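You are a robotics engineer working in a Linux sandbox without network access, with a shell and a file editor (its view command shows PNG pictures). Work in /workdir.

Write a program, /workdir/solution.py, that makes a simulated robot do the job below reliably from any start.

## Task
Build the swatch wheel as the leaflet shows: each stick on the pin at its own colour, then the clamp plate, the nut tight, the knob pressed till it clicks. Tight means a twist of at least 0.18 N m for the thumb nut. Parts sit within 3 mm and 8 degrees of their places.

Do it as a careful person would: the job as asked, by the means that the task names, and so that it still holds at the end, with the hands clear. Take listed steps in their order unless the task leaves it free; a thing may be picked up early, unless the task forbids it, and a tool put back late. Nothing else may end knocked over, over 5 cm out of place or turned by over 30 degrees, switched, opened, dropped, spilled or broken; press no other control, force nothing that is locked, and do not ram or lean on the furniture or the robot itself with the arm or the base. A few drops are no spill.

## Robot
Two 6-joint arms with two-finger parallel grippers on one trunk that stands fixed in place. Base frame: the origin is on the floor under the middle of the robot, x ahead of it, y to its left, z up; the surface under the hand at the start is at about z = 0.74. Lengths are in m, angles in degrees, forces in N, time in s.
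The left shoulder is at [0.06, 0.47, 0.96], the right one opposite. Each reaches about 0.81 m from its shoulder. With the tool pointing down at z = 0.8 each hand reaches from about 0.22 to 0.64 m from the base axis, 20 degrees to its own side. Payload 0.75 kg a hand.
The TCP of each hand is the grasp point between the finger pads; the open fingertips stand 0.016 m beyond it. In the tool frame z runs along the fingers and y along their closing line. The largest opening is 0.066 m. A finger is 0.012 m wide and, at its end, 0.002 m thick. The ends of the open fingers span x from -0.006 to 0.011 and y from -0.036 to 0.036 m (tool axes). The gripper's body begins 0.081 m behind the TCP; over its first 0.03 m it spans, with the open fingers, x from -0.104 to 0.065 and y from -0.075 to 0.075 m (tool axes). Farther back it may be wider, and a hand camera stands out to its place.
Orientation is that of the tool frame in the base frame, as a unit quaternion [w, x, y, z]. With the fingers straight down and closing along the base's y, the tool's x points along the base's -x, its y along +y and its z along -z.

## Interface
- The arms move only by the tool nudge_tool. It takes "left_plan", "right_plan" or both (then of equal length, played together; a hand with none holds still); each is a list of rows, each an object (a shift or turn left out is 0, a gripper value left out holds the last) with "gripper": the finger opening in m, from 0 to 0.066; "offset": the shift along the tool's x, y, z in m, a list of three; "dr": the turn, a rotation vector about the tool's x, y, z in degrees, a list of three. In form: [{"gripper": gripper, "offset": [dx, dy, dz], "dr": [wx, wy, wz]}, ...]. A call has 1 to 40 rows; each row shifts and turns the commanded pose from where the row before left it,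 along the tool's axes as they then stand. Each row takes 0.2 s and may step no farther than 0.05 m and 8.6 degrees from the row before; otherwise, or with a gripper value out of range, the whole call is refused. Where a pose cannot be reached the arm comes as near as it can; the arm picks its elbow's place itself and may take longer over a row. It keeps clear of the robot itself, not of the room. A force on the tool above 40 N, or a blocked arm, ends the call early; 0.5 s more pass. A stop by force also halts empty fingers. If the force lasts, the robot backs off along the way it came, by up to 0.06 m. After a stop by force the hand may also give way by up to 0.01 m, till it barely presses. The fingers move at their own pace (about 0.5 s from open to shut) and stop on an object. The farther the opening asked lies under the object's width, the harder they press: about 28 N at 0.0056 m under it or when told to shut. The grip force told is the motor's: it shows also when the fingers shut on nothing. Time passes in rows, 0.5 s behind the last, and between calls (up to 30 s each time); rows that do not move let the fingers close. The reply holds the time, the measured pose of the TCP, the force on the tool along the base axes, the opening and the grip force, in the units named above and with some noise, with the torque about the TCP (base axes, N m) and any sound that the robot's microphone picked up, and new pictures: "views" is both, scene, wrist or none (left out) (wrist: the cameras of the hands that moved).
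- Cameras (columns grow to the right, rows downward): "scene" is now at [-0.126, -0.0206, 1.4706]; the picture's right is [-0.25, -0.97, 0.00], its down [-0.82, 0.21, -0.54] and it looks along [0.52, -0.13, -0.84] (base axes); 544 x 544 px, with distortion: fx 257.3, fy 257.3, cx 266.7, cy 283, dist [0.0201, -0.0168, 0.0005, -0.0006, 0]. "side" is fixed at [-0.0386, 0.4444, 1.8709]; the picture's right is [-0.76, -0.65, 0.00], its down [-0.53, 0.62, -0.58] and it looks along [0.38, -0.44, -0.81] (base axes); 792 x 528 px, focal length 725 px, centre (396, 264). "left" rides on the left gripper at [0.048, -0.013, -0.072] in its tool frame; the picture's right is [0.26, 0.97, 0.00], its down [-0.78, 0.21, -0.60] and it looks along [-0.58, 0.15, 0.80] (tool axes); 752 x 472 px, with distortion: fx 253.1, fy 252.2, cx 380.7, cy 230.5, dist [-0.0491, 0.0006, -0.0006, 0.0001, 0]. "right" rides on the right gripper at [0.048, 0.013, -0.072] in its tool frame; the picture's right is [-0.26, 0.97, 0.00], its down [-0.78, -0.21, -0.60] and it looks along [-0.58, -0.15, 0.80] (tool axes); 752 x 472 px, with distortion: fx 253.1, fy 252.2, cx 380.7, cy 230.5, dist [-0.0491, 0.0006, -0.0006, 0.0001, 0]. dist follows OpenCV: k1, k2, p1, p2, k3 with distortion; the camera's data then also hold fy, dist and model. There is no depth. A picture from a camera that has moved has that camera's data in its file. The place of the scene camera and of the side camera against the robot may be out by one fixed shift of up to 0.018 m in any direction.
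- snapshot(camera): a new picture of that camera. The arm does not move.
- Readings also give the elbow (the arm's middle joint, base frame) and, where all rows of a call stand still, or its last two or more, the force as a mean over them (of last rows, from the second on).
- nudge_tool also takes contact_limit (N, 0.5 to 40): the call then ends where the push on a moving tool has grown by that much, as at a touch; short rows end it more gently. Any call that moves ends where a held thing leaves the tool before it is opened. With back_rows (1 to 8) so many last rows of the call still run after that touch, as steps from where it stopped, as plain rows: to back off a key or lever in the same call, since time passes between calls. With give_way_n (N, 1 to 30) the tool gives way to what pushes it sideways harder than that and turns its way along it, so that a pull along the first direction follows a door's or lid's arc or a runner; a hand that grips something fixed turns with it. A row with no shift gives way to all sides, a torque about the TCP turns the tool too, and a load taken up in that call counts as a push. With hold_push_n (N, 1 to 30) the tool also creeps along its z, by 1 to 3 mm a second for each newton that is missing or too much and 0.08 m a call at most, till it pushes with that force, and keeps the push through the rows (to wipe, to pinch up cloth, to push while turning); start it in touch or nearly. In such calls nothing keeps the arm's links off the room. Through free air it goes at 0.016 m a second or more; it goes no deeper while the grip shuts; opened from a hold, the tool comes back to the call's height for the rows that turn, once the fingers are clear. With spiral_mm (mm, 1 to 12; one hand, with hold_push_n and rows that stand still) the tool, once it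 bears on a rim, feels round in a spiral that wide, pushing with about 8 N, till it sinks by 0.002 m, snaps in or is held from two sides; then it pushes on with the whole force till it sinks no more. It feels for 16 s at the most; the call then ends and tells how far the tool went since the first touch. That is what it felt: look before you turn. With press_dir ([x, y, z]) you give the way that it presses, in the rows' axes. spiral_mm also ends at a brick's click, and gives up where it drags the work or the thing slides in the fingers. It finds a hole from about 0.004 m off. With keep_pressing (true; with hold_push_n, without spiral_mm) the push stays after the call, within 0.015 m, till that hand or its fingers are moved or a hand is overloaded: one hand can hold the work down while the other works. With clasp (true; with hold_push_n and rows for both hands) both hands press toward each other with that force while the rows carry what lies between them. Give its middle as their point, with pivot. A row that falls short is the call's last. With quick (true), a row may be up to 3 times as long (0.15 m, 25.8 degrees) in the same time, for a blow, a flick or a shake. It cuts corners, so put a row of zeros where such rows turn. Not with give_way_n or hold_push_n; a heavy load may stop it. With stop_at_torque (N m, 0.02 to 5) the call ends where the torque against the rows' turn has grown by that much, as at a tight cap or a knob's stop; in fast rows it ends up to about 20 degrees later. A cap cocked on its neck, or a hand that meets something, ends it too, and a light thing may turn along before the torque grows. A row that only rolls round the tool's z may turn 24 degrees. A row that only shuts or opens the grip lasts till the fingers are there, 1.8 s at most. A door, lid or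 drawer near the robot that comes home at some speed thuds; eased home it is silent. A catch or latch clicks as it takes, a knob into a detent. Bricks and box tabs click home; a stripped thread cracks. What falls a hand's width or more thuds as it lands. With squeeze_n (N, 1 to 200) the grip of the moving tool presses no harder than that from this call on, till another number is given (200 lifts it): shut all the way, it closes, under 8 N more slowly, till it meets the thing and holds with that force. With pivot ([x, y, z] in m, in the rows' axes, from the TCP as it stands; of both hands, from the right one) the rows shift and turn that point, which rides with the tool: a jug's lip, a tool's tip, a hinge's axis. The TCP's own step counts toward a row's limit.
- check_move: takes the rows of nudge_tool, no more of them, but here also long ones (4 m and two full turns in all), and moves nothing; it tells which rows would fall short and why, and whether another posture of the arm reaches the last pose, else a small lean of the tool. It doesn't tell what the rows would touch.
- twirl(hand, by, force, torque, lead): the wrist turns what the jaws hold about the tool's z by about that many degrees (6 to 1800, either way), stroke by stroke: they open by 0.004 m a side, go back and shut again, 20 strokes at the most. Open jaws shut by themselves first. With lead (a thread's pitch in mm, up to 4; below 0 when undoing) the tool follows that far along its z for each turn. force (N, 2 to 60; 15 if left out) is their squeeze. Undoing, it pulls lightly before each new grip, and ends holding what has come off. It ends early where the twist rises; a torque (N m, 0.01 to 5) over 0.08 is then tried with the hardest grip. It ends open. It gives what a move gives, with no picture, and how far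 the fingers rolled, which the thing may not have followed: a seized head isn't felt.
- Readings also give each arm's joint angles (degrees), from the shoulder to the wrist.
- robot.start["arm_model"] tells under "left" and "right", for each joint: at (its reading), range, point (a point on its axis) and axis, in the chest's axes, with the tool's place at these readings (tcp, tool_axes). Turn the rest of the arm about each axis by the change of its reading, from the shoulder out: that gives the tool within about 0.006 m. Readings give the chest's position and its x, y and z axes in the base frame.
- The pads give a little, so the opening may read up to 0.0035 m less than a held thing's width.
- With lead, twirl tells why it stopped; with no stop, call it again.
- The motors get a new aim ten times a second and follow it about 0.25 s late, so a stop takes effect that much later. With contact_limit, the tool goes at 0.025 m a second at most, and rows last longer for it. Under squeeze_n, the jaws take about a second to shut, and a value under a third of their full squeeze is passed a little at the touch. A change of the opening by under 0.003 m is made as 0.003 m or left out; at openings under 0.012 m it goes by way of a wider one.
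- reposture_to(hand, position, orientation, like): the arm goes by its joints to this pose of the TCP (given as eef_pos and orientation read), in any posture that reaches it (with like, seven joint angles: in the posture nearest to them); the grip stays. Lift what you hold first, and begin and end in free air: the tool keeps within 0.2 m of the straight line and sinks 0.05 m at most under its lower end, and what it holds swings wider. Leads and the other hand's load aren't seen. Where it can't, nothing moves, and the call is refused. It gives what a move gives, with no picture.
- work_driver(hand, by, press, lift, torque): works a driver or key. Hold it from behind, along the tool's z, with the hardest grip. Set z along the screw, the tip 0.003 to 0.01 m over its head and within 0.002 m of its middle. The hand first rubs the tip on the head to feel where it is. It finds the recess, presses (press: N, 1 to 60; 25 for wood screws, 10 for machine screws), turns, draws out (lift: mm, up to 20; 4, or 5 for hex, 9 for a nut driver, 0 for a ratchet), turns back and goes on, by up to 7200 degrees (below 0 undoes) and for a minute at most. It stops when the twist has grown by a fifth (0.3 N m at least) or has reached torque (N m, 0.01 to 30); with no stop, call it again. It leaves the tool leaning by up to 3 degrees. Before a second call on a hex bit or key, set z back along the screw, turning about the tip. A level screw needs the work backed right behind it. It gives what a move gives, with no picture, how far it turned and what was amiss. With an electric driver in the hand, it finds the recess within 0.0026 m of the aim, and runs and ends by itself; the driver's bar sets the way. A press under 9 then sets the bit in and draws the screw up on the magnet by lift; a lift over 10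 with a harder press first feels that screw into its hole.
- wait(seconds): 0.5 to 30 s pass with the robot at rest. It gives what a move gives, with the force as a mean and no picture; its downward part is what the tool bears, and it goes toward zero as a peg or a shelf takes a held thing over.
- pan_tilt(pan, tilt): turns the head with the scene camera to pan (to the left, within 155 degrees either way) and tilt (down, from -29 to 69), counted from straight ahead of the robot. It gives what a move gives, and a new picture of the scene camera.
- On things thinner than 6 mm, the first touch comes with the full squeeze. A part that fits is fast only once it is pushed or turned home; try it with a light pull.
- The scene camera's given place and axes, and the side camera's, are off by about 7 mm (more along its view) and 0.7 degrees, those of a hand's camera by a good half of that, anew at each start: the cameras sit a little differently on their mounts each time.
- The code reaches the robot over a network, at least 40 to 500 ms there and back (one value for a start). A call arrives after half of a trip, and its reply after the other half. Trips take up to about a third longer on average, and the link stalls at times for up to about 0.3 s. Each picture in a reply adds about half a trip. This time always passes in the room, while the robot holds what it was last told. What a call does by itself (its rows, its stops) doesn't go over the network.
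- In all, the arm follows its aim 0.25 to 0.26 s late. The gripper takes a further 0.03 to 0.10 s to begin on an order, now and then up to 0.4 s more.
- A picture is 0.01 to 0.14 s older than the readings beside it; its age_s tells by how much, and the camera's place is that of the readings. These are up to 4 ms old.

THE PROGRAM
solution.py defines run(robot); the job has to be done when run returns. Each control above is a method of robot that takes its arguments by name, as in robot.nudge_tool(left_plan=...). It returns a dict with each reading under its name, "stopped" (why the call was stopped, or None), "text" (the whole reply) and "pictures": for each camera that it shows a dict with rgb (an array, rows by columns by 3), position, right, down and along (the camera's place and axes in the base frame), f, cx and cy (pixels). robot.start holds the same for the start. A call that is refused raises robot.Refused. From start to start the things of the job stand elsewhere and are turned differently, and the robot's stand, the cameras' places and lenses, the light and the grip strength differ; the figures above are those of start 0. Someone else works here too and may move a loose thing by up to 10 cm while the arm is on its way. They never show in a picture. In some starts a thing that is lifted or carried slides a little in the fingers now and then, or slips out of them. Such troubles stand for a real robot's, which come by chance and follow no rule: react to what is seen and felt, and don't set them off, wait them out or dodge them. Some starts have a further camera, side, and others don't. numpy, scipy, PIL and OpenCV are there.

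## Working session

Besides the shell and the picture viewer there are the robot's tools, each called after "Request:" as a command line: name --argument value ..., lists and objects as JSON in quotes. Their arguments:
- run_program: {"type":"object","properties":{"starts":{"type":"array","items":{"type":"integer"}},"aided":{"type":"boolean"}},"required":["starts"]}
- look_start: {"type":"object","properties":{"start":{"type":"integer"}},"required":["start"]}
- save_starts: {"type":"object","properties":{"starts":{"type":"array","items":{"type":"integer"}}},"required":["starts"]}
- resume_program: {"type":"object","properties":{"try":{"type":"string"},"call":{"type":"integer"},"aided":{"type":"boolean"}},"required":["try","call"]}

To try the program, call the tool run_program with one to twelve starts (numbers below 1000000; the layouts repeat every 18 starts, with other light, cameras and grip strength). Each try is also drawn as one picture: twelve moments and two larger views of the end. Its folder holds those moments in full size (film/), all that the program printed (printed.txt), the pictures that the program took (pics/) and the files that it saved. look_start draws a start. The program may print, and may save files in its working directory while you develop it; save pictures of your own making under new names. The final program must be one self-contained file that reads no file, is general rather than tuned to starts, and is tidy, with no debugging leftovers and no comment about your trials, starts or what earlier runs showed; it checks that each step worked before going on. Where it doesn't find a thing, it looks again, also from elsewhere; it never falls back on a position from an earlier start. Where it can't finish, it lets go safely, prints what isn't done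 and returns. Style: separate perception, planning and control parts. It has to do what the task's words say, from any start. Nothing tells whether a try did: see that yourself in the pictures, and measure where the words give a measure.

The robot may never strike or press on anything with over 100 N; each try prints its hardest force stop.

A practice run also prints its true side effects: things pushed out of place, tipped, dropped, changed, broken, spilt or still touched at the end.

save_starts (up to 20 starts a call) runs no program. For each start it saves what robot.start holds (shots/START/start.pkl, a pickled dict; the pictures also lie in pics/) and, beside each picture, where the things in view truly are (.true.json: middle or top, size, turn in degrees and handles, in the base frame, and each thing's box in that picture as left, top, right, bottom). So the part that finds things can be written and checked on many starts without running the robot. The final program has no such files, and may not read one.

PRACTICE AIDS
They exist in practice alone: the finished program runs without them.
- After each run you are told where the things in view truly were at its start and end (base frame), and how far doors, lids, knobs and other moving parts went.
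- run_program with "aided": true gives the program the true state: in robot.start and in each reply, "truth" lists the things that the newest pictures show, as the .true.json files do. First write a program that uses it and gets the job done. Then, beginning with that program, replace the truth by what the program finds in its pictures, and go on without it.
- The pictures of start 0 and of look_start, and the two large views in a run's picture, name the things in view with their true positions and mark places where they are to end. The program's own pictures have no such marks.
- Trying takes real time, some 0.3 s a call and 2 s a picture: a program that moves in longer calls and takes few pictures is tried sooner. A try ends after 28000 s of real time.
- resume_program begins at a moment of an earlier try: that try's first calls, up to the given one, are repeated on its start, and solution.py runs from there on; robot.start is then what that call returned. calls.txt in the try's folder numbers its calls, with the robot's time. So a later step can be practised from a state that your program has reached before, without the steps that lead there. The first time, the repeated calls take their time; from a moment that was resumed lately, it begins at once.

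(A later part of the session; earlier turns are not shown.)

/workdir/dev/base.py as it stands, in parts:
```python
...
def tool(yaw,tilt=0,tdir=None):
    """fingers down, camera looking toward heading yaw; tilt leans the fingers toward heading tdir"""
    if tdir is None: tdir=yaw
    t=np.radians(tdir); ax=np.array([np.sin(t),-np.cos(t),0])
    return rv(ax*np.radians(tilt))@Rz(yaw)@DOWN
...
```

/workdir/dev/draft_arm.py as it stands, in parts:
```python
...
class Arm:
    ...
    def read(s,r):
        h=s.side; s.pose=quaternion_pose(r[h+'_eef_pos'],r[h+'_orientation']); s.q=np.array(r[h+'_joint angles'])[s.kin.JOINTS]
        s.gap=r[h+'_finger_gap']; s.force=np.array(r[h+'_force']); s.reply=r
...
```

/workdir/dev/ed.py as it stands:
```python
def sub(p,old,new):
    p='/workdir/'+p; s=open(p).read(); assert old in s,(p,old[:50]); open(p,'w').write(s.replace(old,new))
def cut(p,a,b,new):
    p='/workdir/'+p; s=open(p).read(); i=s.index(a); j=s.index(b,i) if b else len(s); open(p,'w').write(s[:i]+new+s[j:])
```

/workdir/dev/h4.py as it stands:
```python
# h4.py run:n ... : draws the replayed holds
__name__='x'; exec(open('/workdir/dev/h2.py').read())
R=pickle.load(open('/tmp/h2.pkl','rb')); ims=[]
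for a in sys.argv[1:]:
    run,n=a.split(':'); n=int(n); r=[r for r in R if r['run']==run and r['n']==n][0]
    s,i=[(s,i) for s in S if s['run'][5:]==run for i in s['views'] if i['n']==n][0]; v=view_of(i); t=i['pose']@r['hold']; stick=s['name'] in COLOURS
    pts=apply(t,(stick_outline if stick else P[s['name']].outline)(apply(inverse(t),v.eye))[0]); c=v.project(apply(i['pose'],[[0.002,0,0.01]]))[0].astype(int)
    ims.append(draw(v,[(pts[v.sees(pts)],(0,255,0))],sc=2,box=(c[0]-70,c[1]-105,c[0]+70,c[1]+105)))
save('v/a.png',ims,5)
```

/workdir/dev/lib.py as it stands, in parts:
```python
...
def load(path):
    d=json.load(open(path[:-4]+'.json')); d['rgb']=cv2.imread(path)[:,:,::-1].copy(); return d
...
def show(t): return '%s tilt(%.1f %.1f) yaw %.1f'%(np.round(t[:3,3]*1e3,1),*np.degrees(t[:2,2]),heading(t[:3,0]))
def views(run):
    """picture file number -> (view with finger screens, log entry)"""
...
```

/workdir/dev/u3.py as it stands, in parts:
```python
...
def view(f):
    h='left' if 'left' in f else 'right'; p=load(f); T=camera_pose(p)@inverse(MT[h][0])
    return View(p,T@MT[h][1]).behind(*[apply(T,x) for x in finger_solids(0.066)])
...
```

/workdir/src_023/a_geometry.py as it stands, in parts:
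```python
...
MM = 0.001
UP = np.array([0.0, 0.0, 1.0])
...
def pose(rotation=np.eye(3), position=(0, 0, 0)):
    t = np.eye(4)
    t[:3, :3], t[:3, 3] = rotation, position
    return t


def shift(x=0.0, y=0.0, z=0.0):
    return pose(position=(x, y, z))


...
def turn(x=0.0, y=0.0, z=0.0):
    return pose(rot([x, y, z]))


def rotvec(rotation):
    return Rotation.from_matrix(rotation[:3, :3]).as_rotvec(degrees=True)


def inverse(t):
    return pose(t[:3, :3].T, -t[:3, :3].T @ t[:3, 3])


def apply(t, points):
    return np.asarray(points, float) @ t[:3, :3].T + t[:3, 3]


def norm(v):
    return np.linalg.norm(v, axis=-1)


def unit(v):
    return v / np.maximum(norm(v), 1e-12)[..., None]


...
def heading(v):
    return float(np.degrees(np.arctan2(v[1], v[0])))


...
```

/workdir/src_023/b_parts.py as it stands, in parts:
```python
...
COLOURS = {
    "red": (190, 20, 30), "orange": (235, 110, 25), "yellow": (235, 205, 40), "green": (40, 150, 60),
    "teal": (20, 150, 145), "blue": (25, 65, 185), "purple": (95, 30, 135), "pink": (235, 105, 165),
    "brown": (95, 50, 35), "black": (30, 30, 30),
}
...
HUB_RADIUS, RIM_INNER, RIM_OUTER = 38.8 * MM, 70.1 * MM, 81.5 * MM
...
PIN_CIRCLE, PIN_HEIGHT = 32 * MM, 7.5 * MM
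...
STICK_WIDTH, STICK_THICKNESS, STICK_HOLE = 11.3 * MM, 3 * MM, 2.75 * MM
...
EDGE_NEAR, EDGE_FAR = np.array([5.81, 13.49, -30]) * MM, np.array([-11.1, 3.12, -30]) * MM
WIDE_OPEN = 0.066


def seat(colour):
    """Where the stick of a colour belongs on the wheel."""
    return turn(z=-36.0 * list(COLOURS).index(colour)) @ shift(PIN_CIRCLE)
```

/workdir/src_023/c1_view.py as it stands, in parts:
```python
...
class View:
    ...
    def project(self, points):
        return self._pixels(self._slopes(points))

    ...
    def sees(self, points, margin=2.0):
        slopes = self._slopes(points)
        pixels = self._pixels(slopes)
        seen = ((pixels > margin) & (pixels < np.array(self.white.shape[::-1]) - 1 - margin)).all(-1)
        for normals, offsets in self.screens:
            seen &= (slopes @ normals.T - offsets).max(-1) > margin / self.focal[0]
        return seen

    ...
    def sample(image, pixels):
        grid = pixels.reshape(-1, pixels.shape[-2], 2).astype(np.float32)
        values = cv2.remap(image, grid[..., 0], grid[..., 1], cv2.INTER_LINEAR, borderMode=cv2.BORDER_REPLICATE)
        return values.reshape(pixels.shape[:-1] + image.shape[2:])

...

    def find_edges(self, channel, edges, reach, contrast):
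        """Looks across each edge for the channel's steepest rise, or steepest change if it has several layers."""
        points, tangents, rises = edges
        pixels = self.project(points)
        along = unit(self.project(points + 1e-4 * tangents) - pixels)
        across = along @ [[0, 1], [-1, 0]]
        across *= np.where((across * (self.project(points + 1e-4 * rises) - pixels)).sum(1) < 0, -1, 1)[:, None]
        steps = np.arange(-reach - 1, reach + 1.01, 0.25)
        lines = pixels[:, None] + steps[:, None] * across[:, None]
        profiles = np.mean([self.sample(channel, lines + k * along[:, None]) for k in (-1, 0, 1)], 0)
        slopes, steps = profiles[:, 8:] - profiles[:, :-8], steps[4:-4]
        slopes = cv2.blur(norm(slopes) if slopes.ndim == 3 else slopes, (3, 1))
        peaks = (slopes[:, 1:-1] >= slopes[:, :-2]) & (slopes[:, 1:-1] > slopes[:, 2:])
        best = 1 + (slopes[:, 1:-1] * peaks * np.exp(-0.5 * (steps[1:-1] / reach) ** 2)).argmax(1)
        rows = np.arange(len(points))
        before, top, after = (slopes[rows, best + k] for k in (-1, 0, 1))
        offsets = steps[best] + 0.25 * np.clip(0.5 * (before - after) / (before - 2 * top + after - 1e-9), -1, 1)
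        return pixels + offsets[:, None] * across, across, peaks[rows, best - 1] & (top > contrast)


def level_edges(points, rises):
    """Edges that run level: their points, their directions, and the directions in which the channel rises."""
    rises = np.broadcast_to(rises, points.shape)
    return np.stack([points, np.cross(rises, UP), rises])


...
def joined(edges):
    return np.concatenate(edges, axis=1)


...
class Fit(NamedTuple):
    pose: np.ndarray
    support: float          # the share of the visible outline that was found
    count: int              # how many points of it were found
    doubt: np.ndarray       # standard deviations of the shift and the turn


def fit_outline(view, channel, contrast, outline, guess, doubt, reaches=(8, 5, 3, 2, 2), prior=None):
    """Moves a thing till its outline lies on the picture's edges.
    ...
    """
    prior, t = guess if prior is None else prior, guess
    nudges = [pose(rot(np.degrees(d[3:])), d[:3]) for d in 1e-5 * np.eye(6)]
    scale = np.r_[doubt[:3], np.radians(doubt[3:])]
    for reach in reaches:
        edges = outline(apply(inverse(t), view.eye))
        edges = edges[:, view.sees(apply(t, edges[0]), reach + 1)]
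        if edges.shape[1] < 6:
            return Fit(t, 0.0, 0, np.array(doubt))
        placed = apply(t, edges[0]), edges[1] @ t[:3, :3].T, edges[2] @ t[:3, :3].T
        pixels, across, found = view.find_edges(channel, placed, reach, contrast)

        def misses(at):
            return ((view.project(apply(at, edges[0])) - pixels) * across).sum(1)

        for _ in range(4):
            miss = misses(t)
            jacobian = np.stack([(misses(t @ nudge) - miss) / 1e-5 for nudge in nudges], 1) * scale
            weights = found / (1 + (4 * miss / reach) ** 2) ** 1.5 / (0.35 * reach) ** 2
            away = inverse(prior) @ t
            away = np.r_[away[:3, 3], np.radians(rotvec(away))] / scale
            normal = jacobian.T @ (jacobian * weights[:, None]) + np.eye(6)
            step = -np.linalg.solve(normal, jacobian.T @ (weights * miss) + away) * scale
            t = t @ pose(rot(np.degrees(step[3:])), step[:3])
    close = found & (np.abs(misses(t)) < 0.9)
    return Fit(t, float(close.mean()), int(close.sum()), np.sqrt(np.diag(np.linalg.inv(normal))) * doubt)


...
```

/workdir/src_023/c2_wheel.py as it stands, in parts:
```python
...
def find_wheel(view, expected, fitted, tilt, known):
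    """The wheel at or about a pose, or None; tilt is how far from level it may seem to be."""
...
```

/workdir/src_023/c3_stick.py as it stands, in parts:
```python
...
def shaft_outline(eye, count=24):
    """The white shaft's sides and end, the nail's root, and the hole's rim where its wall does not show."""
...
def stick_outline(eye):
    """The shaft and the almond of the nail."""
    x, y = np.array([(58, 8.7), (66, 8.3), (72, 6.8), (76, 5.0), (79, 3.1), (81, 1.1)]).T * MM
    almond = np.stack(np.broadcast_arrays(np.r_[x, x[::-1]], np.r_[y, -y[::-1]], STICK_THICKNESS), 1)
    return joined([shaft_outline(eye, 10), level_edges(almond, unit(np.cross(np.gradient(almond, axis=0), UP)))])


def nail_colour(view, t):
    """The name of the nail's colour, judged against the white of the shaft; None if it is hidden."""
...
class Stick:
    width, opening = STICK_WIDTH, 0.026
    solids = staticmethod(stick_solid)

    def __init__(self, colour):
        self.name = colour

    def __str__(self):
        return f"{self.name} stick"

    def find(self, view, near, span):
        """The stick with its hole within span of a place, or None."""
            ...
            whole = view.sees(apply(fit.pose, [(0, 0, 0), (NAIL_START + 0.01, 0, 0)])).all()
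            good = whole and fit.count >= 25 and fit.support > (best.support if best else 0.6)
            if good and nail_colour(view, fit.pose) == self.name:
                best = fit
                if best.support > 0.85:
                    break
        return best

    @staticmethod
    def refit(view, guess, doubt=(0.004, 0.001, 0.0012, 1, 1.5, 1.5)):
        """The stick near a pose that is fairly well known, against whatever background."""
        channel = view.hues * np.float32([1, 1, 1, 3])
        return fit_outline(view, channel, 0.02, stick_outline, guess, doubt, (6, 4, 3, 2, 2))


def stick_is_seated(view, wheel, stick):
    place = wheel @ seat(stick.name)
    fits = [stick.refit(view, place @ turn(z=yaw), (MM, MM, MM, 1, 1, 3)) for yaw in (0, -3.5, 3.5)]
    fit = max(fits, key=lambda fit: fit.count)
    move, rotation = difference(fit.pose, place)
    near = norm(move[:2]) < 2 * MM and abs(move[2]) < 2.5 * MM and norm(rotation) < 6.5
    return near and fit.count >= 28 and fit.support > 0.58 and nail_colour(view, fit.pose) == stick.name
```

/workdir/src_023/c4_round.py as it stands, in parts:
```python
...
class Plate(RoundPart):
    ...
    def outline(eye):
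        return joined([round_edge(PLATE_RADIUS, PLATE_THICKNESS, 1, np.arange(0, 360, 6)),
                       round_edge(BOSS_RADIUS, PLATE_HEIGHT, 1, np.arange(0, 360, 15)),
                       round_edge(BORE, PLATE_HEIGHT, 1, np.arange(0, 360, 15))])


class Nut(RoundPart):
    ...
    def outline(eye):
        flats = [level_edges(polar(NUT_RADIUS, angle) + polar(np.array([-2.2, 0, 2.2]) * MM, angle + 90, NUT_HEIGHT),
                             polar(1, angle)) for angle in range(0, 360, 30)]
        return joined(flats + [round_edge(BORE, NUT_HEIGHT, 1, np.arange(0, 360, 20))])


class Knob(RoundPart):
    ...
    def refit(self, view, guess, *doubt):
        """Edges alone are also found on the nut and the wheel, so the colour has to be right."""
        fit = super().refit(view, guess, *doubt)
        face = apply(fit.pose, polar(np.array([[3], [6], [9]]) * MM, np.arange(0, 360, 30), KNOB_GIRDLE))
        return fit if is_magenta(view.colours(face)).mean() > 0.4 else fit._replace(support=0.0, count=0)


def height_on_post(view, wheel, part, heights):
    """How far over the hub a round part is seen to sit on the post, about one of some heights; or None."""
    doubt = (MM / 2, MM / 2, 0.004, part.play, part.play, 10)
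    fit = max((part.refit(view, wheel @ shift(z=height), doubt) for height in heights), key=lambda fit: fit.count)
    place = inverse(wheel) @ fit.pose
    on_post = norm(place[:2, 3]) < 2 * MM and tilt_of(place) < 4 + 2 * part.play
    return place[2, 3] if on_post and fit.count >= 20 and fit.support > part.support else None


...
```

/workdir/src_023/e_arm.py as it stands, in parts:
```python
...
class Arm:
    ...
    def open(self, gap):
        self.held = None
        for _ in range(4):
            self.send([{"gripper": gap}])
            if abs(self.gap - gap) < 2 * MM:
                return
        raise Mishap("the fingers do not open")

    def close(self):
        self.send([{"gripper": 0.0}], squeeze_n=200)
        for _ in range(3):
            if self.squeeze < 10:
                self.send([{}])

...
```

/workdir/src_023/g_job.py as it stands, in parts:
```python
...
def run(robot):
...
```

```bash
cd /workdir && TRY=1 python3 dev/h4.py 023_start33:378 021_start15:764 023_start39:395 023_start39:381 021_start0:349 021_start15:733 023_start20:233 020_start8:343 023_start23:202 023_start39:366 || TRY=1 python3 dev/h4.py 023_start33:378 021_start15:764 023_start39:395 023_start39:381 021_start0:349 021_start15:733 023_start20:233 020_start8:343 023_start23:202 023_start39:373; python3 - <<'P'
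import pickle,numpy as np
R=pickle.load(open('/tmp/h2.pkl','rb'))
for run,name in(('023_start39','black'),('023_start33','purple'),('021_start15','purple')):
  for r in R:
    if r['run']==run and r['name']==name: print(run,r['n'],(r['hold'][:3,3]*1e3).round(1),'%.0f'%np.degrees(r['hold'][0,2]),r.get('true'))
P
```

```text
023_start39 359 [29.8  0.4  6.8] 2 None
023_start39 362 [30.6 -0.2  1.5] -1 3
023_start39 364 [29.6  0.9  5.6] -2 4
023_start39 373 [27.3  1.1  9.3] 6 10
023_start39 381 [27.3  0.9  9.3] 6 13
023_start39 389 [29.9  0.4  3.3] -6 13
023_start39 395 [28.4  1.1  7.8] -7 18
023_start39 403 [23.1  4.  23.7] 5 12
023_start33 249 [25.3 -0.8 12.7] 1 None
023_start33 252 [27.8  0.3  7.9] -4 5
023_start33 254 [27.6  0.4  8.7] -3 5
023_start33 258 [27.7  0.4  8.4] -4 4
023_start33 264 [27.7  0.5  8.4] -4 6
023_start33 378 [19.3 -0.3 29.4] 35 8
023_start33 379 [19.2 -0.6 30. ] 35 8
023_start33 381 [19.3 -0.6 29.9] 35 6
023_start33 386 [20.  -0.5 27.9] 29 6
021_start15 728 [27.2 -1.5  9.9] -6 None
021_start15 731 [25.9 -2.  14. ] -6 4
021_start15 733 [25.9 -2.6 14.1] -7 5
021_start15 738 [23.6 -3.6 20.9] 9 5
021_start15 748 [28.  -0.8  7.3] -2 32
021_start15 757 [27.1 -1.4 10.1] 6 5
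021_start15 764 [23.6 -0.6 26.6] 34 4
021_start15 775 [23.  -0.8 27.3] 34 5
021_start15 786 [22.4 -0.4 28.2] 34 6Traceback (most recent call last):
  File "/workdir/dev/h4.py", line 5, in <module>
    run,n=a.split(':'); n=int(n); r=[r for r in R if r['run']==run and r['n']==n][0]
                                    ~~~~~~~~~~~~~~~~~~~~~~~~~~~~~~~~~~~~~~~~~~~~~^^^
IndexError: list index out of range
```

View /workdir/v/a.png

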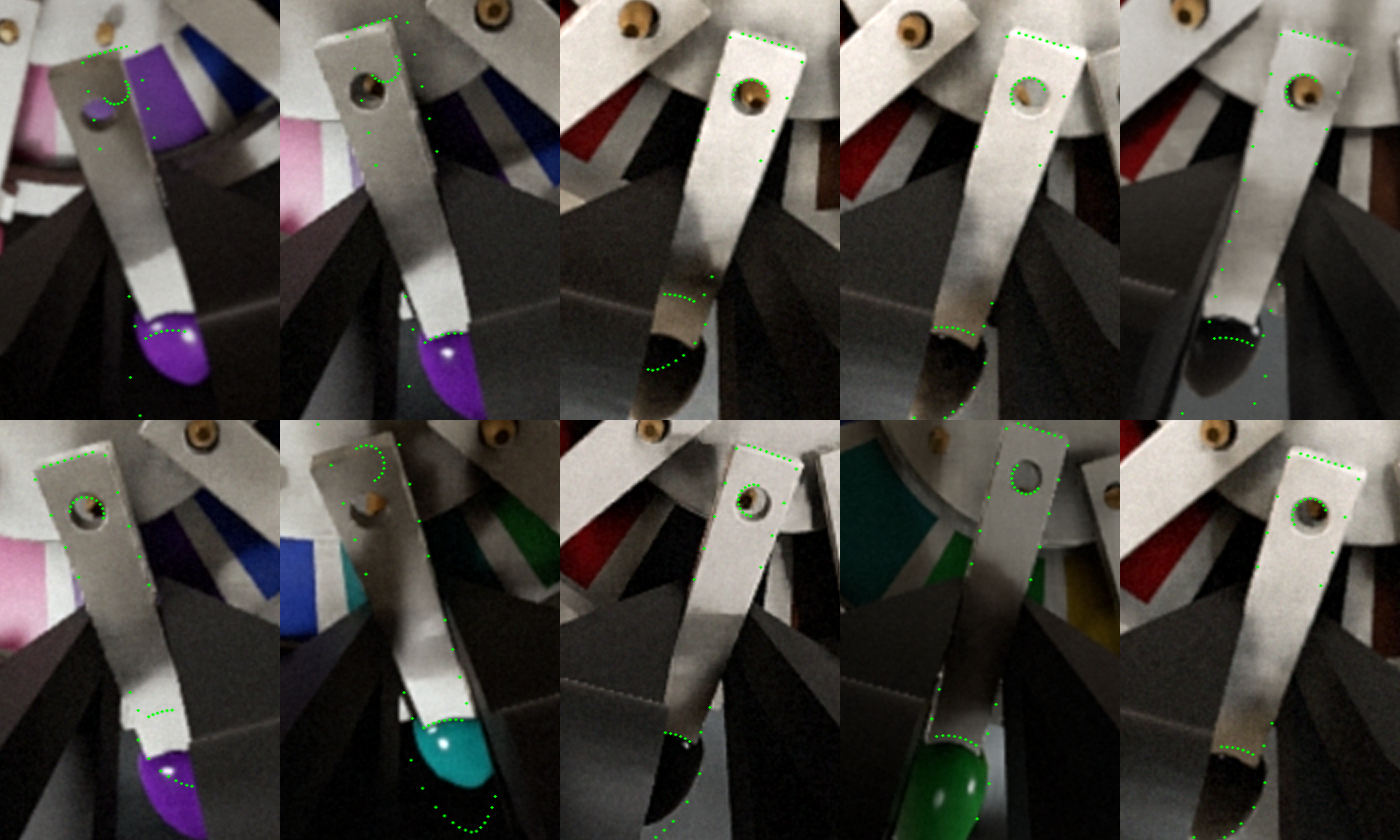

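```bash
cd /workdir && export OMP_NUM_THREADS=1 && cat dev/ed.py && python3 - <<'P'
exec(open('dev/ed.py').read())
p='src/c1_view.py'
sub(p,'''    def find_edges(self, channel, edges, reach, contrast):
        """Looks across each edge for the channel's steepest rise, or steepest change if it has several layers."""
        points, tangents, rises = edges
        pixels = self.project(points)
        along = unit(self.project(points + 1e-4 * tangents) - pixels)
        across = along @ [[0, 1], [-1, 0]]
        across *= np.where((across * (self.project(points + 1e-4 * rises) - pixels)).sum(1) < 0, -1, 1)[:, None]
''','''    def lay_out(self, t, edges):
        """The pixels of the edges of a thing at a pose, and the directions along and across them."""
        points, tangents, rises = edges
        pixels = self.project(apply(t, points))
        along, rise = (self.project(apply(t, points + 1e-4 * way)) - pixels for way in (tangents, rises))
        across = unit(along) @ [[0, 1], [-1, 0]]
        return pixels, unit(along), across * np.where((across * rise).sum(1) < 0, -1, 1)[:, None]

    def find_edges(self, channel, t, edges, reach):
        """Looks across each edge for the channel's steepest rise, or steepest change if it has several layers."""
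        pixels, along, across = self.lay_out(t, edges)
''')
sub(p,'rows = np.arange(len(points))','rows = np.arange(len(pixels))')
sub(p,'across, peaks[rows, best - 1] & (top > contrast)','across, peaks[rows, best - 1] * top')
sub(p,'''    doubt: np.ndarray       # standard deviations of the shift and the turn
''','''    merit: float            # strong edges on the outline count for it, and their lack against it


def merit_of(strength, contrast):
    return np.minimum(strength / (8 * contrast), 1) - 0.4
''')
sub(p,'return Fit(t, 0.0, 0, np.array(doubt))','return Fit(t, 0.0, 0, 0.0)')
sub(p,'''        placed = apply(t, edges[0]), edges[1] @ t[:3, :3].T, edges[2] @ t[:3, :3].T
        pixels, across, found = view.find_edges(channel, placed, reach, contrast)
''','''        pixels, across, strength = view.find_edges(channel, t, edges, reach)
        trust = (strength > contrast) * np.minimum(strength / (4 * contrast), 1)
''')
sub(p,'weights = found / (1','weights = trust / (1')
sub(p,'''    close = found & (np.abs(misses(t)) < 0.9)
    return Fit(t, float(close.mean()), int(close.sum()), np.sqrt(np.diag(np.linalg.inv(normal))) * doubt)
''','''    close = (trust > 0) & (np.abs(misses(t)) < 0.9)
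    merit = merit_of(strength, contrast / np.exp(-misses(t) ** 2 / 2).clip(1e-6)).sum()
    return Fit(t, float(close.mean()), int(close.sum()), float(merit))
''')
P
grep -n "\.doubt" src/*.py
cat > dev/try.py <<'P'
PAR=eval(os.environ.get('PAR','{}'))
def stick_outline(eye):
    x, y = np.array([(58, 8.7), (66, 8.3), (72, 6.8), (75, 5.5), (77.5, 4.1), (79.2, 3.0), (80.4, 1.8), (81.3, 0.6)]).T * MM
    almond = np.stack(np.broadcast_arrays(np.r_[x, x[::-1]], np.r_[y, -y[::-1]], STICK_THICKNESS), 1)
    return joined([shaft_outline(eye, 10), level_edges(almond, unit(np.cross(np.gradient(almond, axis=0), UP)))])
Stick.outline=staticmethod(stick_outline); Stick.contrast=0.02; Stick.channel=staticmethod(lambda view:view.hues*np.float32([1,1,1,3]))
PADS=shift(4*MM,0,9*MM)
def slip_cost(slide,sink,pitch): return PAR.get('c',1.5)*np.sqrt((slide/0.003)**2+(sink/0.002)**2+(pitch/6)**2)
def slip_guesses(view,part,tool,hold):
    edges=part.outline(apply(inverse(tool@hold),view.eye)); across=view.lay_out(tool@hold,edges)[2]
    slides,sinks,pitches=np.arange(-14,15)*0.5*MM,np.arange(-4,8)*MM,np.arange(-16,17)*1.5
    moves=np.stack(np.broadcast_arrays(slides[:,None],0,sinks),-1).reshape(-1,1,3)
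    channel=cv2.GaussianBlur(part.channel(view),(0,0),0.7); best=[]
    for pitch in pitches:
        tipped=PADS@turn(y=pitch)@inverse(PADS)@hold
        points=apply(tool,apply(tipped,edges[0])+moves); px=view.project(points)
        strength=norm(view.sample(channel,px+across)-view.sample(channel,px-across))
        score=(merit_of(strength,part.contrast)*view.sees(points)).sum(1)-slip_cost(moves[:,0,0],moves[:,0,2],pitch)
        best.append((score.max(),tool@shift(*moves[score.argmax(),0])@tipped))
    return [t for _,t in sorted(best,key=lambda b:-b[0])[:PAR.get('k',3)]]
def held_pose(view, part, tool, hold):
    def worth(fit):
        slip=inverse(PADS)@inverse(tool)@fit.pose@inverse(hold)@PADS
        return fit.merit-slip_cost(slip[0,3],slip[2,3],rotvec(slip)[1])
    first=part.refit(view,tool@hold)
    fits=[first]+[part.refit(view,g) for g in slip_guesses(view,part,tool,inverse(tool)@first.pose)]
    best=max(fits,key=worth)
    return inverse(tool) @ best.pose if best.count >= 14 and best.support > 0.55 else None
P
time TRY=1 N=14 python3 dev/h2.py stick
```

```text
def sub(p,old,new):
    p='/workdir/'+p; s=open(p).read(); assert old in s,(p,old[:50]); open(p,'w').write(s.replace(old,new))
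def cut(p,a,b,new):
    p='/workdir/'+p; s=open(p).read(); i=s.index(a); j=s.index(b,i) if b else len(s); open(p,'w').write(s[:i]+new+s[j:])
1156 views 0 none; time 0.49 600 tilt err mean -0.44 rms 1.31 >2.5: 28 >4: 7 pos [-0.02 -0.04  0.75] [0.65 0.58 0.89] >2.5mm 19
  023_start39 black 381 True tilt 3.9 (-3.9) true 13 [-0.2  0.7  1.4] [30.2 -0.2  0.3] tilt(1.4 -0.1) yaw -179.4
  023_start39 black 389 True tilt 4.7 (-4.6) true 13 [0.4 0.3 1.7] [30.4 -0.2 -0.4] tilt(0.7 -0.4) yaw -179.5
  023_start39 black 373 True tilt 1.4 (-1.3) true 10 [0.5 0.2 1. ] [30.1 -0.1  1. ] tilt(1.5 0.2) yaw -179.4
  023_start39 black 403 True tilt 5.3 (5.1) true 12 [0.  0.2 1.4] [30.4 -0.2 -1. ] tilt(0.1 -1.0) yaw -179.5
  023_start20 black 433 True tilt 10.9 (-10.8) true 9 [-2.2 -1.4  4.5] [24.8 -0.9  2.5] tilt(-10.7 0.4) yaw 179.8
  023_start28 green 195 True tilt 3.4 (3.4) true 0 [-0.4 -0.5  3.4] [26.1 -0.  11.2] tilt(4.2 -0.3) yaw -179.6
  020_start2 orange 117 True tilt 1.4 (-1.1) true 5 [0.2 0.  2.4] [28.6  0.   5.1] tilt(0.9 -0.3) yaw -179.2
  023_start20 black 435 True tilt 1.3 (-0.7) true 1 [-3.2 -0.8  4.5] [24.7 -0.4  3.3] tilt(-10.3 0.7) yaw 179.8
  023_start35 red 100 True tilt 0.9 (-0.9) true 5 [-1.4 -0.1  1.1] [27.5 -0.3 15.5] tilt(13.0 -0.3) yaw 179.7
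  023_start20 black 440 True tilt 2.2 (-1.5) true 1 [-2.9 -0.9  3.3] [24.7 -0.6  3.2] tilt(-10.4 0.8) yaw -179.9
  023_start33 purple 378 True tilt 4.3 (-4.3) true 8 [ 1.3 -1.  -0.7] [27.3 -0.2  4.9] tilt(-4.1 0.1) yaw -179.6
  021_start15 purple 733 True tilt 1.3 (-1.1) true 5 [ 1.5  0.  -0.8] [26.5 -0.8  7.8] tilt(1.5 -0.4) yaw 179.5
  023_start33 purple 264 True tilt 6.9 (-6.9) true 6 [-1.3  0.9  4.2] [28.5  0.7  5.6] tilt(-5.5 0.4) yaw -179.2
  023_start36 green 160 True tilt 1.9 (-1.9) true 6 [ 0.5  1.  -0.6] [26.7  0.7 11. ] tilt(3.3 0.2) yaw -179.5
real	5m23.552s
user	10m26.769s
sys	0m5.516s
```

```bash
cd /workdir && export OMP_NUM_THREADS=1 && for k in knob nut plate; do echo "== $k old"; N=3 python3 dev/h2.py $k; echo "== $k new"; TRY=1 N=6 python3 dev/h2.py $k; done
```

```text
== knob old
127 views 0 none; time 0.21 102 tilt err mean -0.11 rms 2.80 >2.5: 4 >4: 3 pos [-0.04 -0.06 -0.58] [0.52 0.51 1.09] >2.5mm 10
  023_start35 gem knob 549 True tilt 16.2 (16.0) true 0 [-0.  -0.7  3.5] [-3.9 -0.3 20.9] tilt(15.5 1.5) yaw -176.8
  023_start35 gem knob 571 True tilt 16.4 (16.1) true 1 [-0.   0.   3.1] [-4.  -0.4 21.2] tilt(15.2 1.9) yaw -176.9
  023_start35 gem knob 537 True tilt 15.6 (15.4) true 1 [ 0.3 -0.2  2.5] [-4.1 -0.1 21.6] tilt(14.6 1.1) yaw -176.8
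== knob new
127 views 0 none; time 0.74 102 tilt err mean -0.37 rms 1.22 >2.5: 3 >4: 2 pos [-0.04 -0.02 -0.83] [0.6  0.56 0.94] >2.5mm 8
  023_start20 gem knob 634 True tilt 7.1 (-6.8) true 1 [ 0.2  1.5 -2.3] [-0.5 -0.2 27.2] tilt(-8.4 -0.6) yaw -160.6
  023_start20 gem knob 625 True tilt 6.3 (-5.8) true 1 [ 0.4  1.8 -1.5] [-0.4 -0.3 27.1] tilt(-7.9 0.4) yaw -160.6
  023_start33 gem knob 548 True tilt 0.2 (0.2) true 4 [ 0.9  0.2 -1.6] [-2.8 -0.  27.2] tilt(-3.2 -1.4) yaw -176.9
  021_start14 gem knob 530 True tilt 0.7 (0.3) true 2 [ 1.3  2.  -3.2] [-2.5 -0.5 24.8] tilt(-5.8 0.8) yaw -162.7
  023_start33 gem knob 559 True tilt 1.1 (-0.6) true 3 [ 1.3  1.2 -2.7] [-3.2 -0.5 27.8] tilt(-3.6 -0.5) yaw -176.9
  021_start13 gem knob 502 True tilt 1.3 (0.3) true 1 [ 0.2  1.2 -4.1] [-0.  -0.2 23.4] tilt(-1.1 -0.3) yaw -169.9
== nut old
117 views 0 none; time 0.07 92 tilt err mean -0.33 rms 0.80 >2.5: 2 >4: 0 pos [-0.13 -0.24 -0.02] [1.   0.96 1.82] >2.5mm 11
  020_start5 thumb nut 530 True tilt 4.5 (-4.1) true 8 [-4.  -0.1 -6.4] [-1.7 -0.4 25.1] tilt(-9.9 0.3) yaw -154.8
  020_start6 thumb nut 495 True tilt 2.5 (1.4) true 1 [ 1.2 -4.7 -7. ] [-1.6  0.2 17.5] tilt(-1.3 -0.6) yaw -160.3
  020_start5 thumb nut 531 True tilt 5.2 (-4.6) true 8 [-3.6  0.1 -5.8] [-1.  -0.3 24.3] tilt(-10.8 0.4) yaw -154.7
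== nut new
117 views 0 none; time 0.55 92 tilt err mean -0.10 rms 0.65 >2.5: 0 >4: 0 pos [-0.09 -0.2   0.14] [0.92 1.03 1.77] >2.5mm 14
  020_start6 thumb nut 495 True tilt 2.3 (1.7) true 1 [ 0.9 -4.8 -7.4] [-2.   0.1 17.9] tilt(-0.9 -1.0) yaw -160.3
  023_start33 thumb nut 458 True tilt 0.5 (0.3) true 1 [ 2.5  1.5 -5.1] [-1.4 -0.  17.1] tilt(-3.0 -0.1) yaw -156.8
  023_start33 thumb nut 460 True tilt 1.1 (0.5) true 1 [ 2.1  1.4 -5.1] [-1.9 -0.2 17.7] tilt(-2.3 -0.8) yaw -156.8
  021_start15 thumb nut 939 True tilt 2.1 (-2.0) true 1 [-2.8 -0.3  3.7] [-2.7  0.4 16.9] tilt(-5.4 -0.0) yaw -156.8
  021_start3 thumb nut 431 True tilt 1.4 (-1.0) true 3 [-2.   1.  -3.4] [-1.2  0.7 16.9] tilt(-13.2 0.3) yaw -154.4
  020_start5 thumb nut 530 True tilt 7.0 (-6.3) true 8 [-1.8  0.2 -4. ] [ 0.4  0.  22.5] tilt(-12.4 0.4) yaw -154.6
== plate old
109 views 3 none; time 0.27 84 tilt err mean -0.22 rms 0.99 >2.5: 3 >4: 2 pos [ 0.03  0.22 -1.06] [0.64 0.71 2.25] >2.5mm 13
  020_start2 clamp plate 411 True tilt 0.9 (0.3) true 2 [ 1.7 -1.4 -7.4] [-0.1  0.3 25.7] tilt(-0.0 0.1) yaw 168.9
  023_start20 clamp plate 466 True tilt 0.8 (-0.3) true 1 [ 1.3 -0.3 -7.5] [-1.5  0.3 26.1] tilt(0.9 -1.2) yaw 171.9
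  023_start20 clamp plate 468 True tilt 0.9 (0.6) true 1 [ 1.8 -0.8 -7.4] [-1.6  0.3 26.4] tilt(1.4 -0.5) yaw 171.9
== plate new
109 views 0 none; time 0.76 84 tilt err mean -0.02 rms 0.50 >2.5: 0 >4: 0 pos [ 0.06  0.24 -1.04] [0.63 0.71 2.21] >2.5mm 14
  020_start2 clamp plate 411 True tilt 0.9 (0.4) true 2 [ 1.7 -1.4 -7.5] [-0.1  0.3 25.8] tilt(0.1 0.1) yaw 168.9
  023_start20 clamp plate 466 True tilt 0.8 (-0.3) true 1 [ 1.3 -0.3 -7.5] [-1.5  0.3 26.1] tilt(0.9 -1.2) yaw 171.9
  023_start20 clamp plate 468 True tilt 0.8 (0.4) true 1 [ 1.8 -0.7 -7.2] [-1.5  0.3 26.2] tilt(1.2 -0.5) yaw 171.9
  021_start1 clamp plate 384 True tilt 2.3 (0.3) true 0 [-0.2  1.8 -4.9] [-1.4  0.1 25.4] tilt(-6.1 -0.3) yaw 158.4
  023_start35 clamp plate 387 True tilt 1.4 (-0.5) true 1 [ 2.1  0.7 -6.6] [-1.   0.  26.1] tilt(0.2 -0.7) yaw 164.2
  021_start12 clamp plate 347 True tilt 1.2 (0.1) true 1 [ 0.   1.8 -6.5] [ 0.4  0.4 26.2] tilt(-3.0 -1.4) yaw 162.4
```

```bash
cd /workdir && export OMP_NUM_THREADS=1 && python3 - <<'P'
exec(open('dev/ed.py').read())
p='src/c4_round.py'
sub(p,'''        fit = max(fits, key=lambda fit: fit.count)
        return fit._replace(pose=fit.pose @ turn(z=-heading((inverse(guess) @ fit.pose)[:3, 0])))
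''','''        return max(fits, key=lambda fit: fit.merit)
''')
sub(p,'fit._replace(support=0.0, count=0)','Fit(fit.pose, 0.0, 0, -np.inf)')
sub(p,'for height in heights), key=lambda fit: fit.count)','for height in heights), key=lambda fit: fit.merit)')
cut(p,'def held_pose',None,'''# ---- A part in the hand ---------------------------------------------------------------

def slip_cost(slide, sink, pitch):
    """The merit that it takes to believe in a slip."""
    return 1.5 * np.sqrt((slide / (3 * MM)) ** 2 + (sink / (2 * MM)) ** 2 + (pitch / 6) ** 2)


def slip_guesses(view, part, tool, hold):
    """Of all ways to slide and tip between the pads, those that lay a part's outline on the strongest edges."""
    edges = part.outline(apply(inverse(tool @ hold), view.eye))
    across = view.lay_out(tool @ hold, edges)[2]
    channel = cv2.GaussianBlur(part.channel(view), (0, 0), 0.7)
    moves = np.array([(slide, 0, sink) for slide in np.arange(-7, 7.1, 0.5) for sink in range(-4, 8)]) * MM
    guesses = []
    for pitch in np.arange(-24, 24.1, 1.5):
        tipped = GRIP @ turn(y=pitch) @ inverse(GRIP) @ hold
        points = apply(tool, apply(tipped, edges[0]) + moves[:, None])
        pixels = view.project(points)
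        strength = norm(view.sample(channel, pixels + across) - view.sample(channel, pixels - across))
        merits = (merit_of(strength, part.contrast) * view.sees(points)).sum(1)
        merits -= slip_cost(moves[:, 0], moves[:, 2], pitch)
        guesses.append((merits.max(), tool @ shift(*moves[merits.argmax()]) @ tipped))
    return [guess for _, guess in sorted(guesses, key=lambda pair: -pair[0])[:3]]


def held_pose(view, part, tool, hold):
    """A part's pose in the tool frame, sought about its last one; or None. A round part keeps its yaw."""
    def unturned(t):
        return t if isinstance(part, Stick) else t @ turn(z=-heading((inverse(tool @ hold) @ t)[:3, 0]))

    def worth(fit):
        slip = inverse(tool @ GRIP) @ unturned(fit.pose) @ inverse(hold) @ GRIP
        return fit.merit - slip_cost(slip[0, 3], slip[2, 3], rotvec(slip)[1])

    first = part.refit(view, tool @ hold)
    others = [part.refit(view, guess) for guess in slip_guesses(view, part, tool, inverse(tool) @ first.pose)]
    best = max([first] + others, key=worth)
    return inverse(tool) @ unturned(best.pose) if best.count >= 14 and best.support > 0.55 else None
''')
sub('src/b_parts.py','WIDE_OPEN = 0.066\n','WIDE_OPEN = 0.066\nGRIP = shift(4 * MM, 0, 9 * MM)     # about where the pads bear on a part\n')
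p='src/c3_stick.py'
sub(p,'''    x, y = np.array([(58, 8.7), (66, 8.3), (72, 6.8), (76, 5.0), (79, 3.1), (81, 1.1)]).T * MM
''','''    x, y = np.array([(58, 66, 72, 75, 77.5, 79.2, 80.4, 81.3), (8.7, 8.3, 6.8, 5.5, 4.1, 3.0, 1.8, 0.6)]) * MM
''')
sub(p,'''    width, opening = STICK_WIDTH, 0.026
    solids = staticmethod(stick_solid)
''','''    width, opening, contrast = STICK_WIDTH, 0.026, 0.02
    solids, outline = staticmethod(stick_solid), staticmethod(stick_outline)
''')
sub(p,'''    @staticmethod
    def refit(view, guess, doubt=(0.004, 0.001, 0.0012, 1, 1.5, 1.5)):
        """The stick near a pose that is fairly well known, against whatever background."""
        channel = view.hues * np.float32([1, 1, 1, 3])
        return fit_outline(view, channel, 0.02, stick_outline, guess, doubt, (6, 4, 3, 2, 2))
''','''    @staticmethod
    def channel(view):
        return view.hues * np.float32([1, 1, 1, 3])

    def refit(self, view, guess, doubt=(0.004, 0.001, 0.0012, 1, 1.5, 1.5)):
        """The stick near a pose that is fairly well known, against whatever background."""
        return fit_outline(view, self.channel(view), self.contrast, self.outline, guess, doubt, (6, 4, 3, 2, 2))
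''')
P
rm dev/try.py; N=6 python3 dev/h2.py knob; python3 dev/h4.py 023_start20:625 023_start20:634 023_start33:548 021_start14:530 021_start13:502
```

```text
127 views 0 none; time 0.74 102 tilt err mean -0.58 rms 0.95 >2.5: 1 >4: 0 pos [-0.05 -0.06 -0.71] [0.54 0.51 0.9 ] >2.5mm 7
  023_start33 gem knob 548 True tilt 0.3 (0.3) true 4 [ 0.9  0.1 -1.6] [-2.8 -0.  27.1] tilt(-3.1 -1.4) yaw -176.9
  021_start14 gem knob 530 True tilt 0.6 (0.3) true 2 [ 1.3  2.  -3.2] [-2.4 -0.5 24.8] tilt(-5.8 0.7) yaw -162.7
  023_start33 gem knob 559 True tilt 1.2 (-0.4) true 3 [ 1.4  1.2 -2.7] [-3.2 -0.6 27.8] tilt(-3.4 -0.3) yaw -176.9
  021_start13 gem knob 502 True tilt 1.4 (0.1) true 1 [ 0.2  1.1 -4. ] [ 0.1 -0.2 23.3] tilt(-1.3 -0.2) yaw -170.0
  020_start8 gem knob 640 True tilt 3.7 (0.3) true 3 [-0.5  0.2 -3.2] [ 1.6 -0.8 18.7] tilt(-1.2 2.7) yaw -165.2
  020_start8 gem knob 630 True tilt 3.5 (-0.2) true 3 [-0.8  0.3 -3.2] [ 1.4 -0.7 19.1] tilt(-1.4 2.4) yaw -165.2
```

```bash
cd /workdir && export OMP_NUM_THREADS=1 && cat > dev/s1.py <<'P'
exec(open('/workdir/dev/lib.py').read())
import multiprocessing as mp
cv2.setNumThreads(1)
EDGE=shift(RIM_OUTER-PIN_CIRCLE); PERCH=EDGE@turn(y=8.8)@inverse(EDGE)
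def one(run):
    V=views(run); out=[]
    for k,(f,e) in V.src.items():
        T=e['r'].get('truth',[]); W=[t for t in T if 'wheel base' in t['name']]
        if e['held'] or not W or not e['fitted'] or 'clamp plate' in e['fitted'] or norm((e['pose']-e['wheel'])[:2,3])>0.1 or k>260: continue
        v=V[k]; w=find_wheel(v,e['wheel'],e['fitted'],1.0,True); V.pop(k)
        if w is None: continue
        W=W[0]
        for t in T:
            d=np.array(t['centre'])-W['centre']
            if t['name']!='swatch stick' or np.hypot(*d[:2])>0.09: continue
            c=list(COLOURS)[int(round((W['yaw']+90-t['yaw'])/36))%10]
            if c not in e['fitted'] or (t['tilt']<5 and c!=e['fitted'][-1] and (len(e['fitted'])<10 or k%2)): continue
            s=Stick(c); place=w.pose@seat(c)
            a=max((s.refit(v,place@turn(z=y),(MM,MM,0.5*MM,1,0.5,3)) for y in (0,-3.5,3.5)),key=lambda f:f.merit)
            b=max((s.refit(v,place@PERCH@turn(z=y),(2*MM,2*MM,0.5*MM,1,0.5,3)) for y in (0,-3.5,3.5)),key=lambda f:f.merit)
            out.append(dict(run=run[5:],n=e['n'],c=c,last=c==e['fitted'][-1],true=t['tilt'],a=a,b=b,place=place,ca=nail_colour(v,a.pose)==c,cb=nail_colour(v,b.pose)==c))
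    return out
if __name__=='__main__':
    with mp.Pool(2) as p: R=sum(p.map(one,sorted(glob.glob('runs/023_*'))+['runs/021_start15','runs/021_start1','runs/021_start0'],1),[])
    pickle.dump([{**r,'a':tuple(r['a']),'b':tuple(r['b'])} for r in R],open('/tmp/s1.pkl','wb'))
P
time python3 dev/s1.py; cat > dev/s2.py <<'P'
exec(open('/workdir/dev/lib.py').read())
R=pickle.load(open('/tmp/s1.pkl','rb'))
for r in R: r['a'],r['b']=Fit(*r['a']),Fit(*r['b'])
F=[r for r in R if r['true']<5 and r['ca'] and r['a'].count>=20]; Pp=[r for r in R if r['true']>=5 and (r['ca'] or r['cb']) and max(r['a'].count,r['b'].count)>=20]
bins=np.arange(-20,31,2.5); print(bins)
for name,Q in(('flat',F),('perched',Pp)): print(name,len(Q),np.histogram([np.clip(r['a'].merit-r['b'].merit,-19,29) for r in Q],bins)[0]); print('   merit',np.percentile([r['a' if name=='flat' else 'b'].merit for r in Q],[0,2,10,50,90]).round(1))
def line(r): print(' ',r['run'],r['n'],r['c'],r['last'],r['true'],'flat %.1f s%.2f n%d'%(r['a'].merit,r['a'].support,r['a'].count),'perched %.1f s%.2f n%d'%(r['b'].merit,r['b'].support,r['b'].count),show(inverse(r['place'])@r['b'].pose))
for r in sorted(F,key=lambda r:r['a'].merit-r['b'].merit)[:8]: line(r)
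print()
for r in sorted(Pp,key=lambda r:r['b'].merit-r['a'].merit)[:8]: line(r)
P
python3 dev/s2.py
```

```text
[-20.  -17.5 -15.  -12.5 -10.   -7.5  -5.   -2.5   0.    2.5   5.    7.5  10.   12.5  15.   17.5  20.   22.5  25.   27.5  30. ]
flat 67 [ 0  0  0  0  0  0  0  0  0  0  1  2  1  3  5 14 17 18  6  0]
   merit [23.4 25.6 28.4 32.  35.5]
perched 0 [0 0 0 0 0 0 0 0 0 0 0 0 0 0 0 0 0 0 0 0]
real	0m11.168s
user	0m19.826s
sys	0m0.444s
Traceback (most recent call last):
  File "/workdir/dev/s2.py", line 6, in <module>
    for name,Q in(('flat',F),('perched',Pp)): print(name,len(Q),np.histogram([np.clip(r['a'].merit-r['b'].merit,-19,29) for r in Q],bins)[0]); print('   merit',np.percentile([r['a' if name=='flat' else 'b'].merit for r in Q],[0,2,10,50,90]).round(1))
                                                                                                                                                                ~~~~~~~~~~~~~^^^^^^^^^^^^^^^^^^^^^^^^^^^^^^^^^^^^^^^^^^^^^^^^^^^^^^^^^^^^^^^^^^^
IndexError: index -1 is out of bounds for axis 0 with size 0
```

```bash
cd /workdir && export OMP_NUM_THREADS=1 && sed -i "s/ or k>260: continue/ or e['n']>620: continue/; s/or k%2))/or e['n']%2))/" dev/s1.py && time python3 dev/s1.py; python3 dev/s2.py
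```

```text
[-20.  -17.5 -15.  -12.5 -10.   -7.5  -5.   -2.5   0.    2.5   5.    7.5  10.   12.5  15.   17.5  20.   22.5  25.   27.5  30. ]
flat 371 [ 0  0  0  0  0  0  0  1  3  5 10 24 24 40 37 72 62 58 21 14]
   merit [13.2 16.7 23.6 31.2 35.6]
perched 38 [16  4  4  2  3  0  2  2  3  1  0  0  1  0  0  0  0  0  0  0]
   merit [12.9 19.  23.  28.2 33.6]
  023_start28 373 black True 0 flat 14.1 s0.62 n34 perched 15.2 s0.58 n32 [ 1.9 -0.8  7.5] tilt(8.6 0.0) yaw 1.5
  023_start35 374 pink False 0 flat 20.6 s0.88 n44 perched 19.7 s0.78 n40 [-0.1  0.7  7.9] tilt(8.3 -0.0) yaw -0.9
  023_start35 372 yellow False 0 flat 25.0 s0.88 n44 perched 23.1 s0.62 n31 [0.2 1.6 7.7] tilt(8.6 0.0) yaw -1.2
  023_start34 349 black True 0 flat 25.4 s0.88 n45 perched 23.5 s0.73 n37 [0.6 1.4 7.9] tilt(8.3 0.0) yaw -0.6
  023_start20 414 red False 0 flat 21.5 s0.60 n32 perched 17.8 s0.70 n38 [-0.5  1.8  7.7] tilt(8.7 0.1) yaw -2.8
  023_start20 412 purple False 0 flat 24.7 s0.66 n42 perched 20.9 s0.64 n41 [0.  1.  7.6] tilt(8.7 0.0) yaw -1.8
  023_start26 354 yellow False 0 flat 20.4 s0.83 n43 perched 16.4 s0.63 n33 [-0.3 -1.   7.8] tilt(8.6 0.0) yaw 1.7
  023_start20 454 purple False 0 flat 24.7 s0.64 n41 perched 20.5 s0.61 n39 [0.  1.  7.6] tilt(8.8 0.0) yaw -1.8

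  023_start20 313 teal False 9 flat 23.3 s0.64 n41 perched 12.9 s0.54 n34 [ 1.2 -0.5  7.6] tilt(8.8 0.0) yaw -0.1
  023_start26 409 pink True 9 flat 28.4 s0.92 n49 perched 25.7 s0.87 n47 [-1.9  0.1  8. ] tilt(8.6 -0.1) yaw 0.6
  023_start20 417 teal False 9 flat 28.9 s0.61 n39 perched 26.4 s0.75 n48 [-2.  -0.9  8.1] tilt(8.6 0.0) yaw -1.2
  023_start20 452 teal False 9 flat 29.6 s0.66 n42 perched 28.2 s0.69 n44 [-2.  -0.9  8.1] tilt(8.5 -0.1) yaw 0.2
  023_start26 356 pink False 9 flat 27.2 s0.90 n47 perched 26.1 s0.79 n42 [-1.1  0.1  7.9] tilt(8.7 -0.0) yaw 0.4
  023_start33 362 purple False 9 flat 25.0 s0.68 n34 perched 26.1 s0.76 n39 [-0.2  0.8  7.7] tilt(8.8 -0.1) yaw -1.3
  023_start20 410 teal False 9 flat 30.1 s0.66 n42 perched 31.8 s0.75 n48 [-2.  -0.8  8.1] tilt(8.4 0.1) yaw -0.9
  023_start33 398 purple True 7 flat 18.3 s0.76 n38 perched 21.1 s0.72 n36 [1.  0.9 7.6] tilt(8.6 0.1) yaw -1.1
real	1m1.095s
user	1m58.498s
sys	0m0.850s
```

```bash
cd /workdir && cat dev/x23.py | head -40; python3 - <<'P'
import pickle,numpy as np
D=pickle.load(open('runs/024_start10/probe.pkl','rb')); print(type(D),len(D)); print(D[:3] if isinstance(D,list) else list(D)[:5])
P
grep -n "Trying again" runs/023_start39/printed.txt
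```

```text
exec(open('/workdir/dev/lib.py').read())
O=pickle.load(open('runs/024_start10/probe.pkl','rb'))
T=[o[1] for o in O]; bad=['body' in o[3] for o in O]; real=[0]*len(T)
for run in sorted(glob.glob('runs/02[13]_*')):
    for e in pickle.load(open(run+'/log.pkl','rb'))[::3]:
        if e['name']=='nudge_tool' and e['reading'][0,3]<0.33 and abs(e['reading'][1,3])<0.2:
            b='body' in e['r']['text']
            if b or run[-2:] not in('23','15'): T.append(e['reading']); bad.append(b); real.append(1)
T=np.array(T); bad=np.array(bad); real=np.array(real)>0
rng=np.random.default_rng(0)
def clear(p):
    x,z,a,h=p
    P=T[:,:3,:3]@[x,0,z]+T[:,:3,3]
    return np.hypot(np.maximum(P[:,0]-a,0),np.maximum(P[:,2]-h,0))
def cost(p):
    f=clear(p); th=np.percentile(f[bad&~real],92); th=max(th,f[bad&real].max()-0.002); return ((f<=th)&~bad&~real).sum()+((f<=th+0.01)&~bad&real).sum()*.3,th
for k in range(3):
    p=np.array([-0.03,-0.1,0.1,0.82]); c=cost(p)
    for i in range(3000):
        q=p+rng.normal(size=4)*0.02*(rng.random(4)<0.6)*rng.random(); d=cost(q)
        if d[0]<=c[0]: p,c=q,d
    f=clear(p); print(np.round(p,3),c)
    print(' probe bad',np.round(np.sort(f[bad&~real])[-8:]*1e3),'real bad',np.round(np.percentile(f[bad&real],[0,50,100])*1e3),'real good',np.round(np.percentile(f[~bad&real],[0,0.1,1,5,20])*1e3))
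<class 'list'> 520
[('left', array([[ 7.74556541e-01,  2.70684404e-01,  5.71657343e-01,
         3.27785781e-01],
       [ 2.17790915e-01, -9.62668143e-01,  1.60739429e-01,
         2.55925862e-02],
       [ 5.93825970e-01,  1.22464680e-16, -8.04593511e-01,
         8.64834553e-01],
       [ 0.00000000e+00,  0.00000000e+00,  0.00000000e+00,
         1.00000000e+00]]), array([ 72.15041382,  38.17991486,  78.25156596, -39.91235226,
        67.81152084, -75.15206162]), 'every row is in reach'), ('left', array([[ 3.04116463e-01, -9.51614354e-01,  4.40828506e-02,
         2.24591787e-01],
       [-9.41771715e-01, -3.07294844e-01, -1.36513431e-01,
         8.71629414e-02],
       [ 1.43454573e-01,  1.22464680e-16, -9.89656903e-01,
         8.40389959e-01],
       [ 0.00000000e+00,  0.00000000e+00,  0.00000000e+00,
         1.00000000e+00]]), array([ 66.35656131,  18.86097484, 109.59810808,   1.20294137,
        43.29803508, 173.41152618]), 'every row is in reach'), ('left', array([[ 3.68400659e-01,  9.19101745e-01,  1.39760287e-01,
         2.53714858e-01],
       [ 8.59340758e-01, -3.94020282e-01,  3.26008403e-01,
         1.19330385e-01],
       [ 3.54703280e-01,  1.22464680e-16, -9.34978921e-01,
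         8.97508594e-01],
       [ 0.00000000e+00,  0.00000000e+00,  0.00000000e+00,
         1.00000000e+00]]), array([ 68.27341839,  23.8343614 ,  91.02654717, -14.74201974,
        80.53111124, -40.54251796]), 'every row is in reach')]
859:Trying again: the fingers have lost the nut
868:Trying again: the wheel has moved
894:Trying again: the fingers do not open
```

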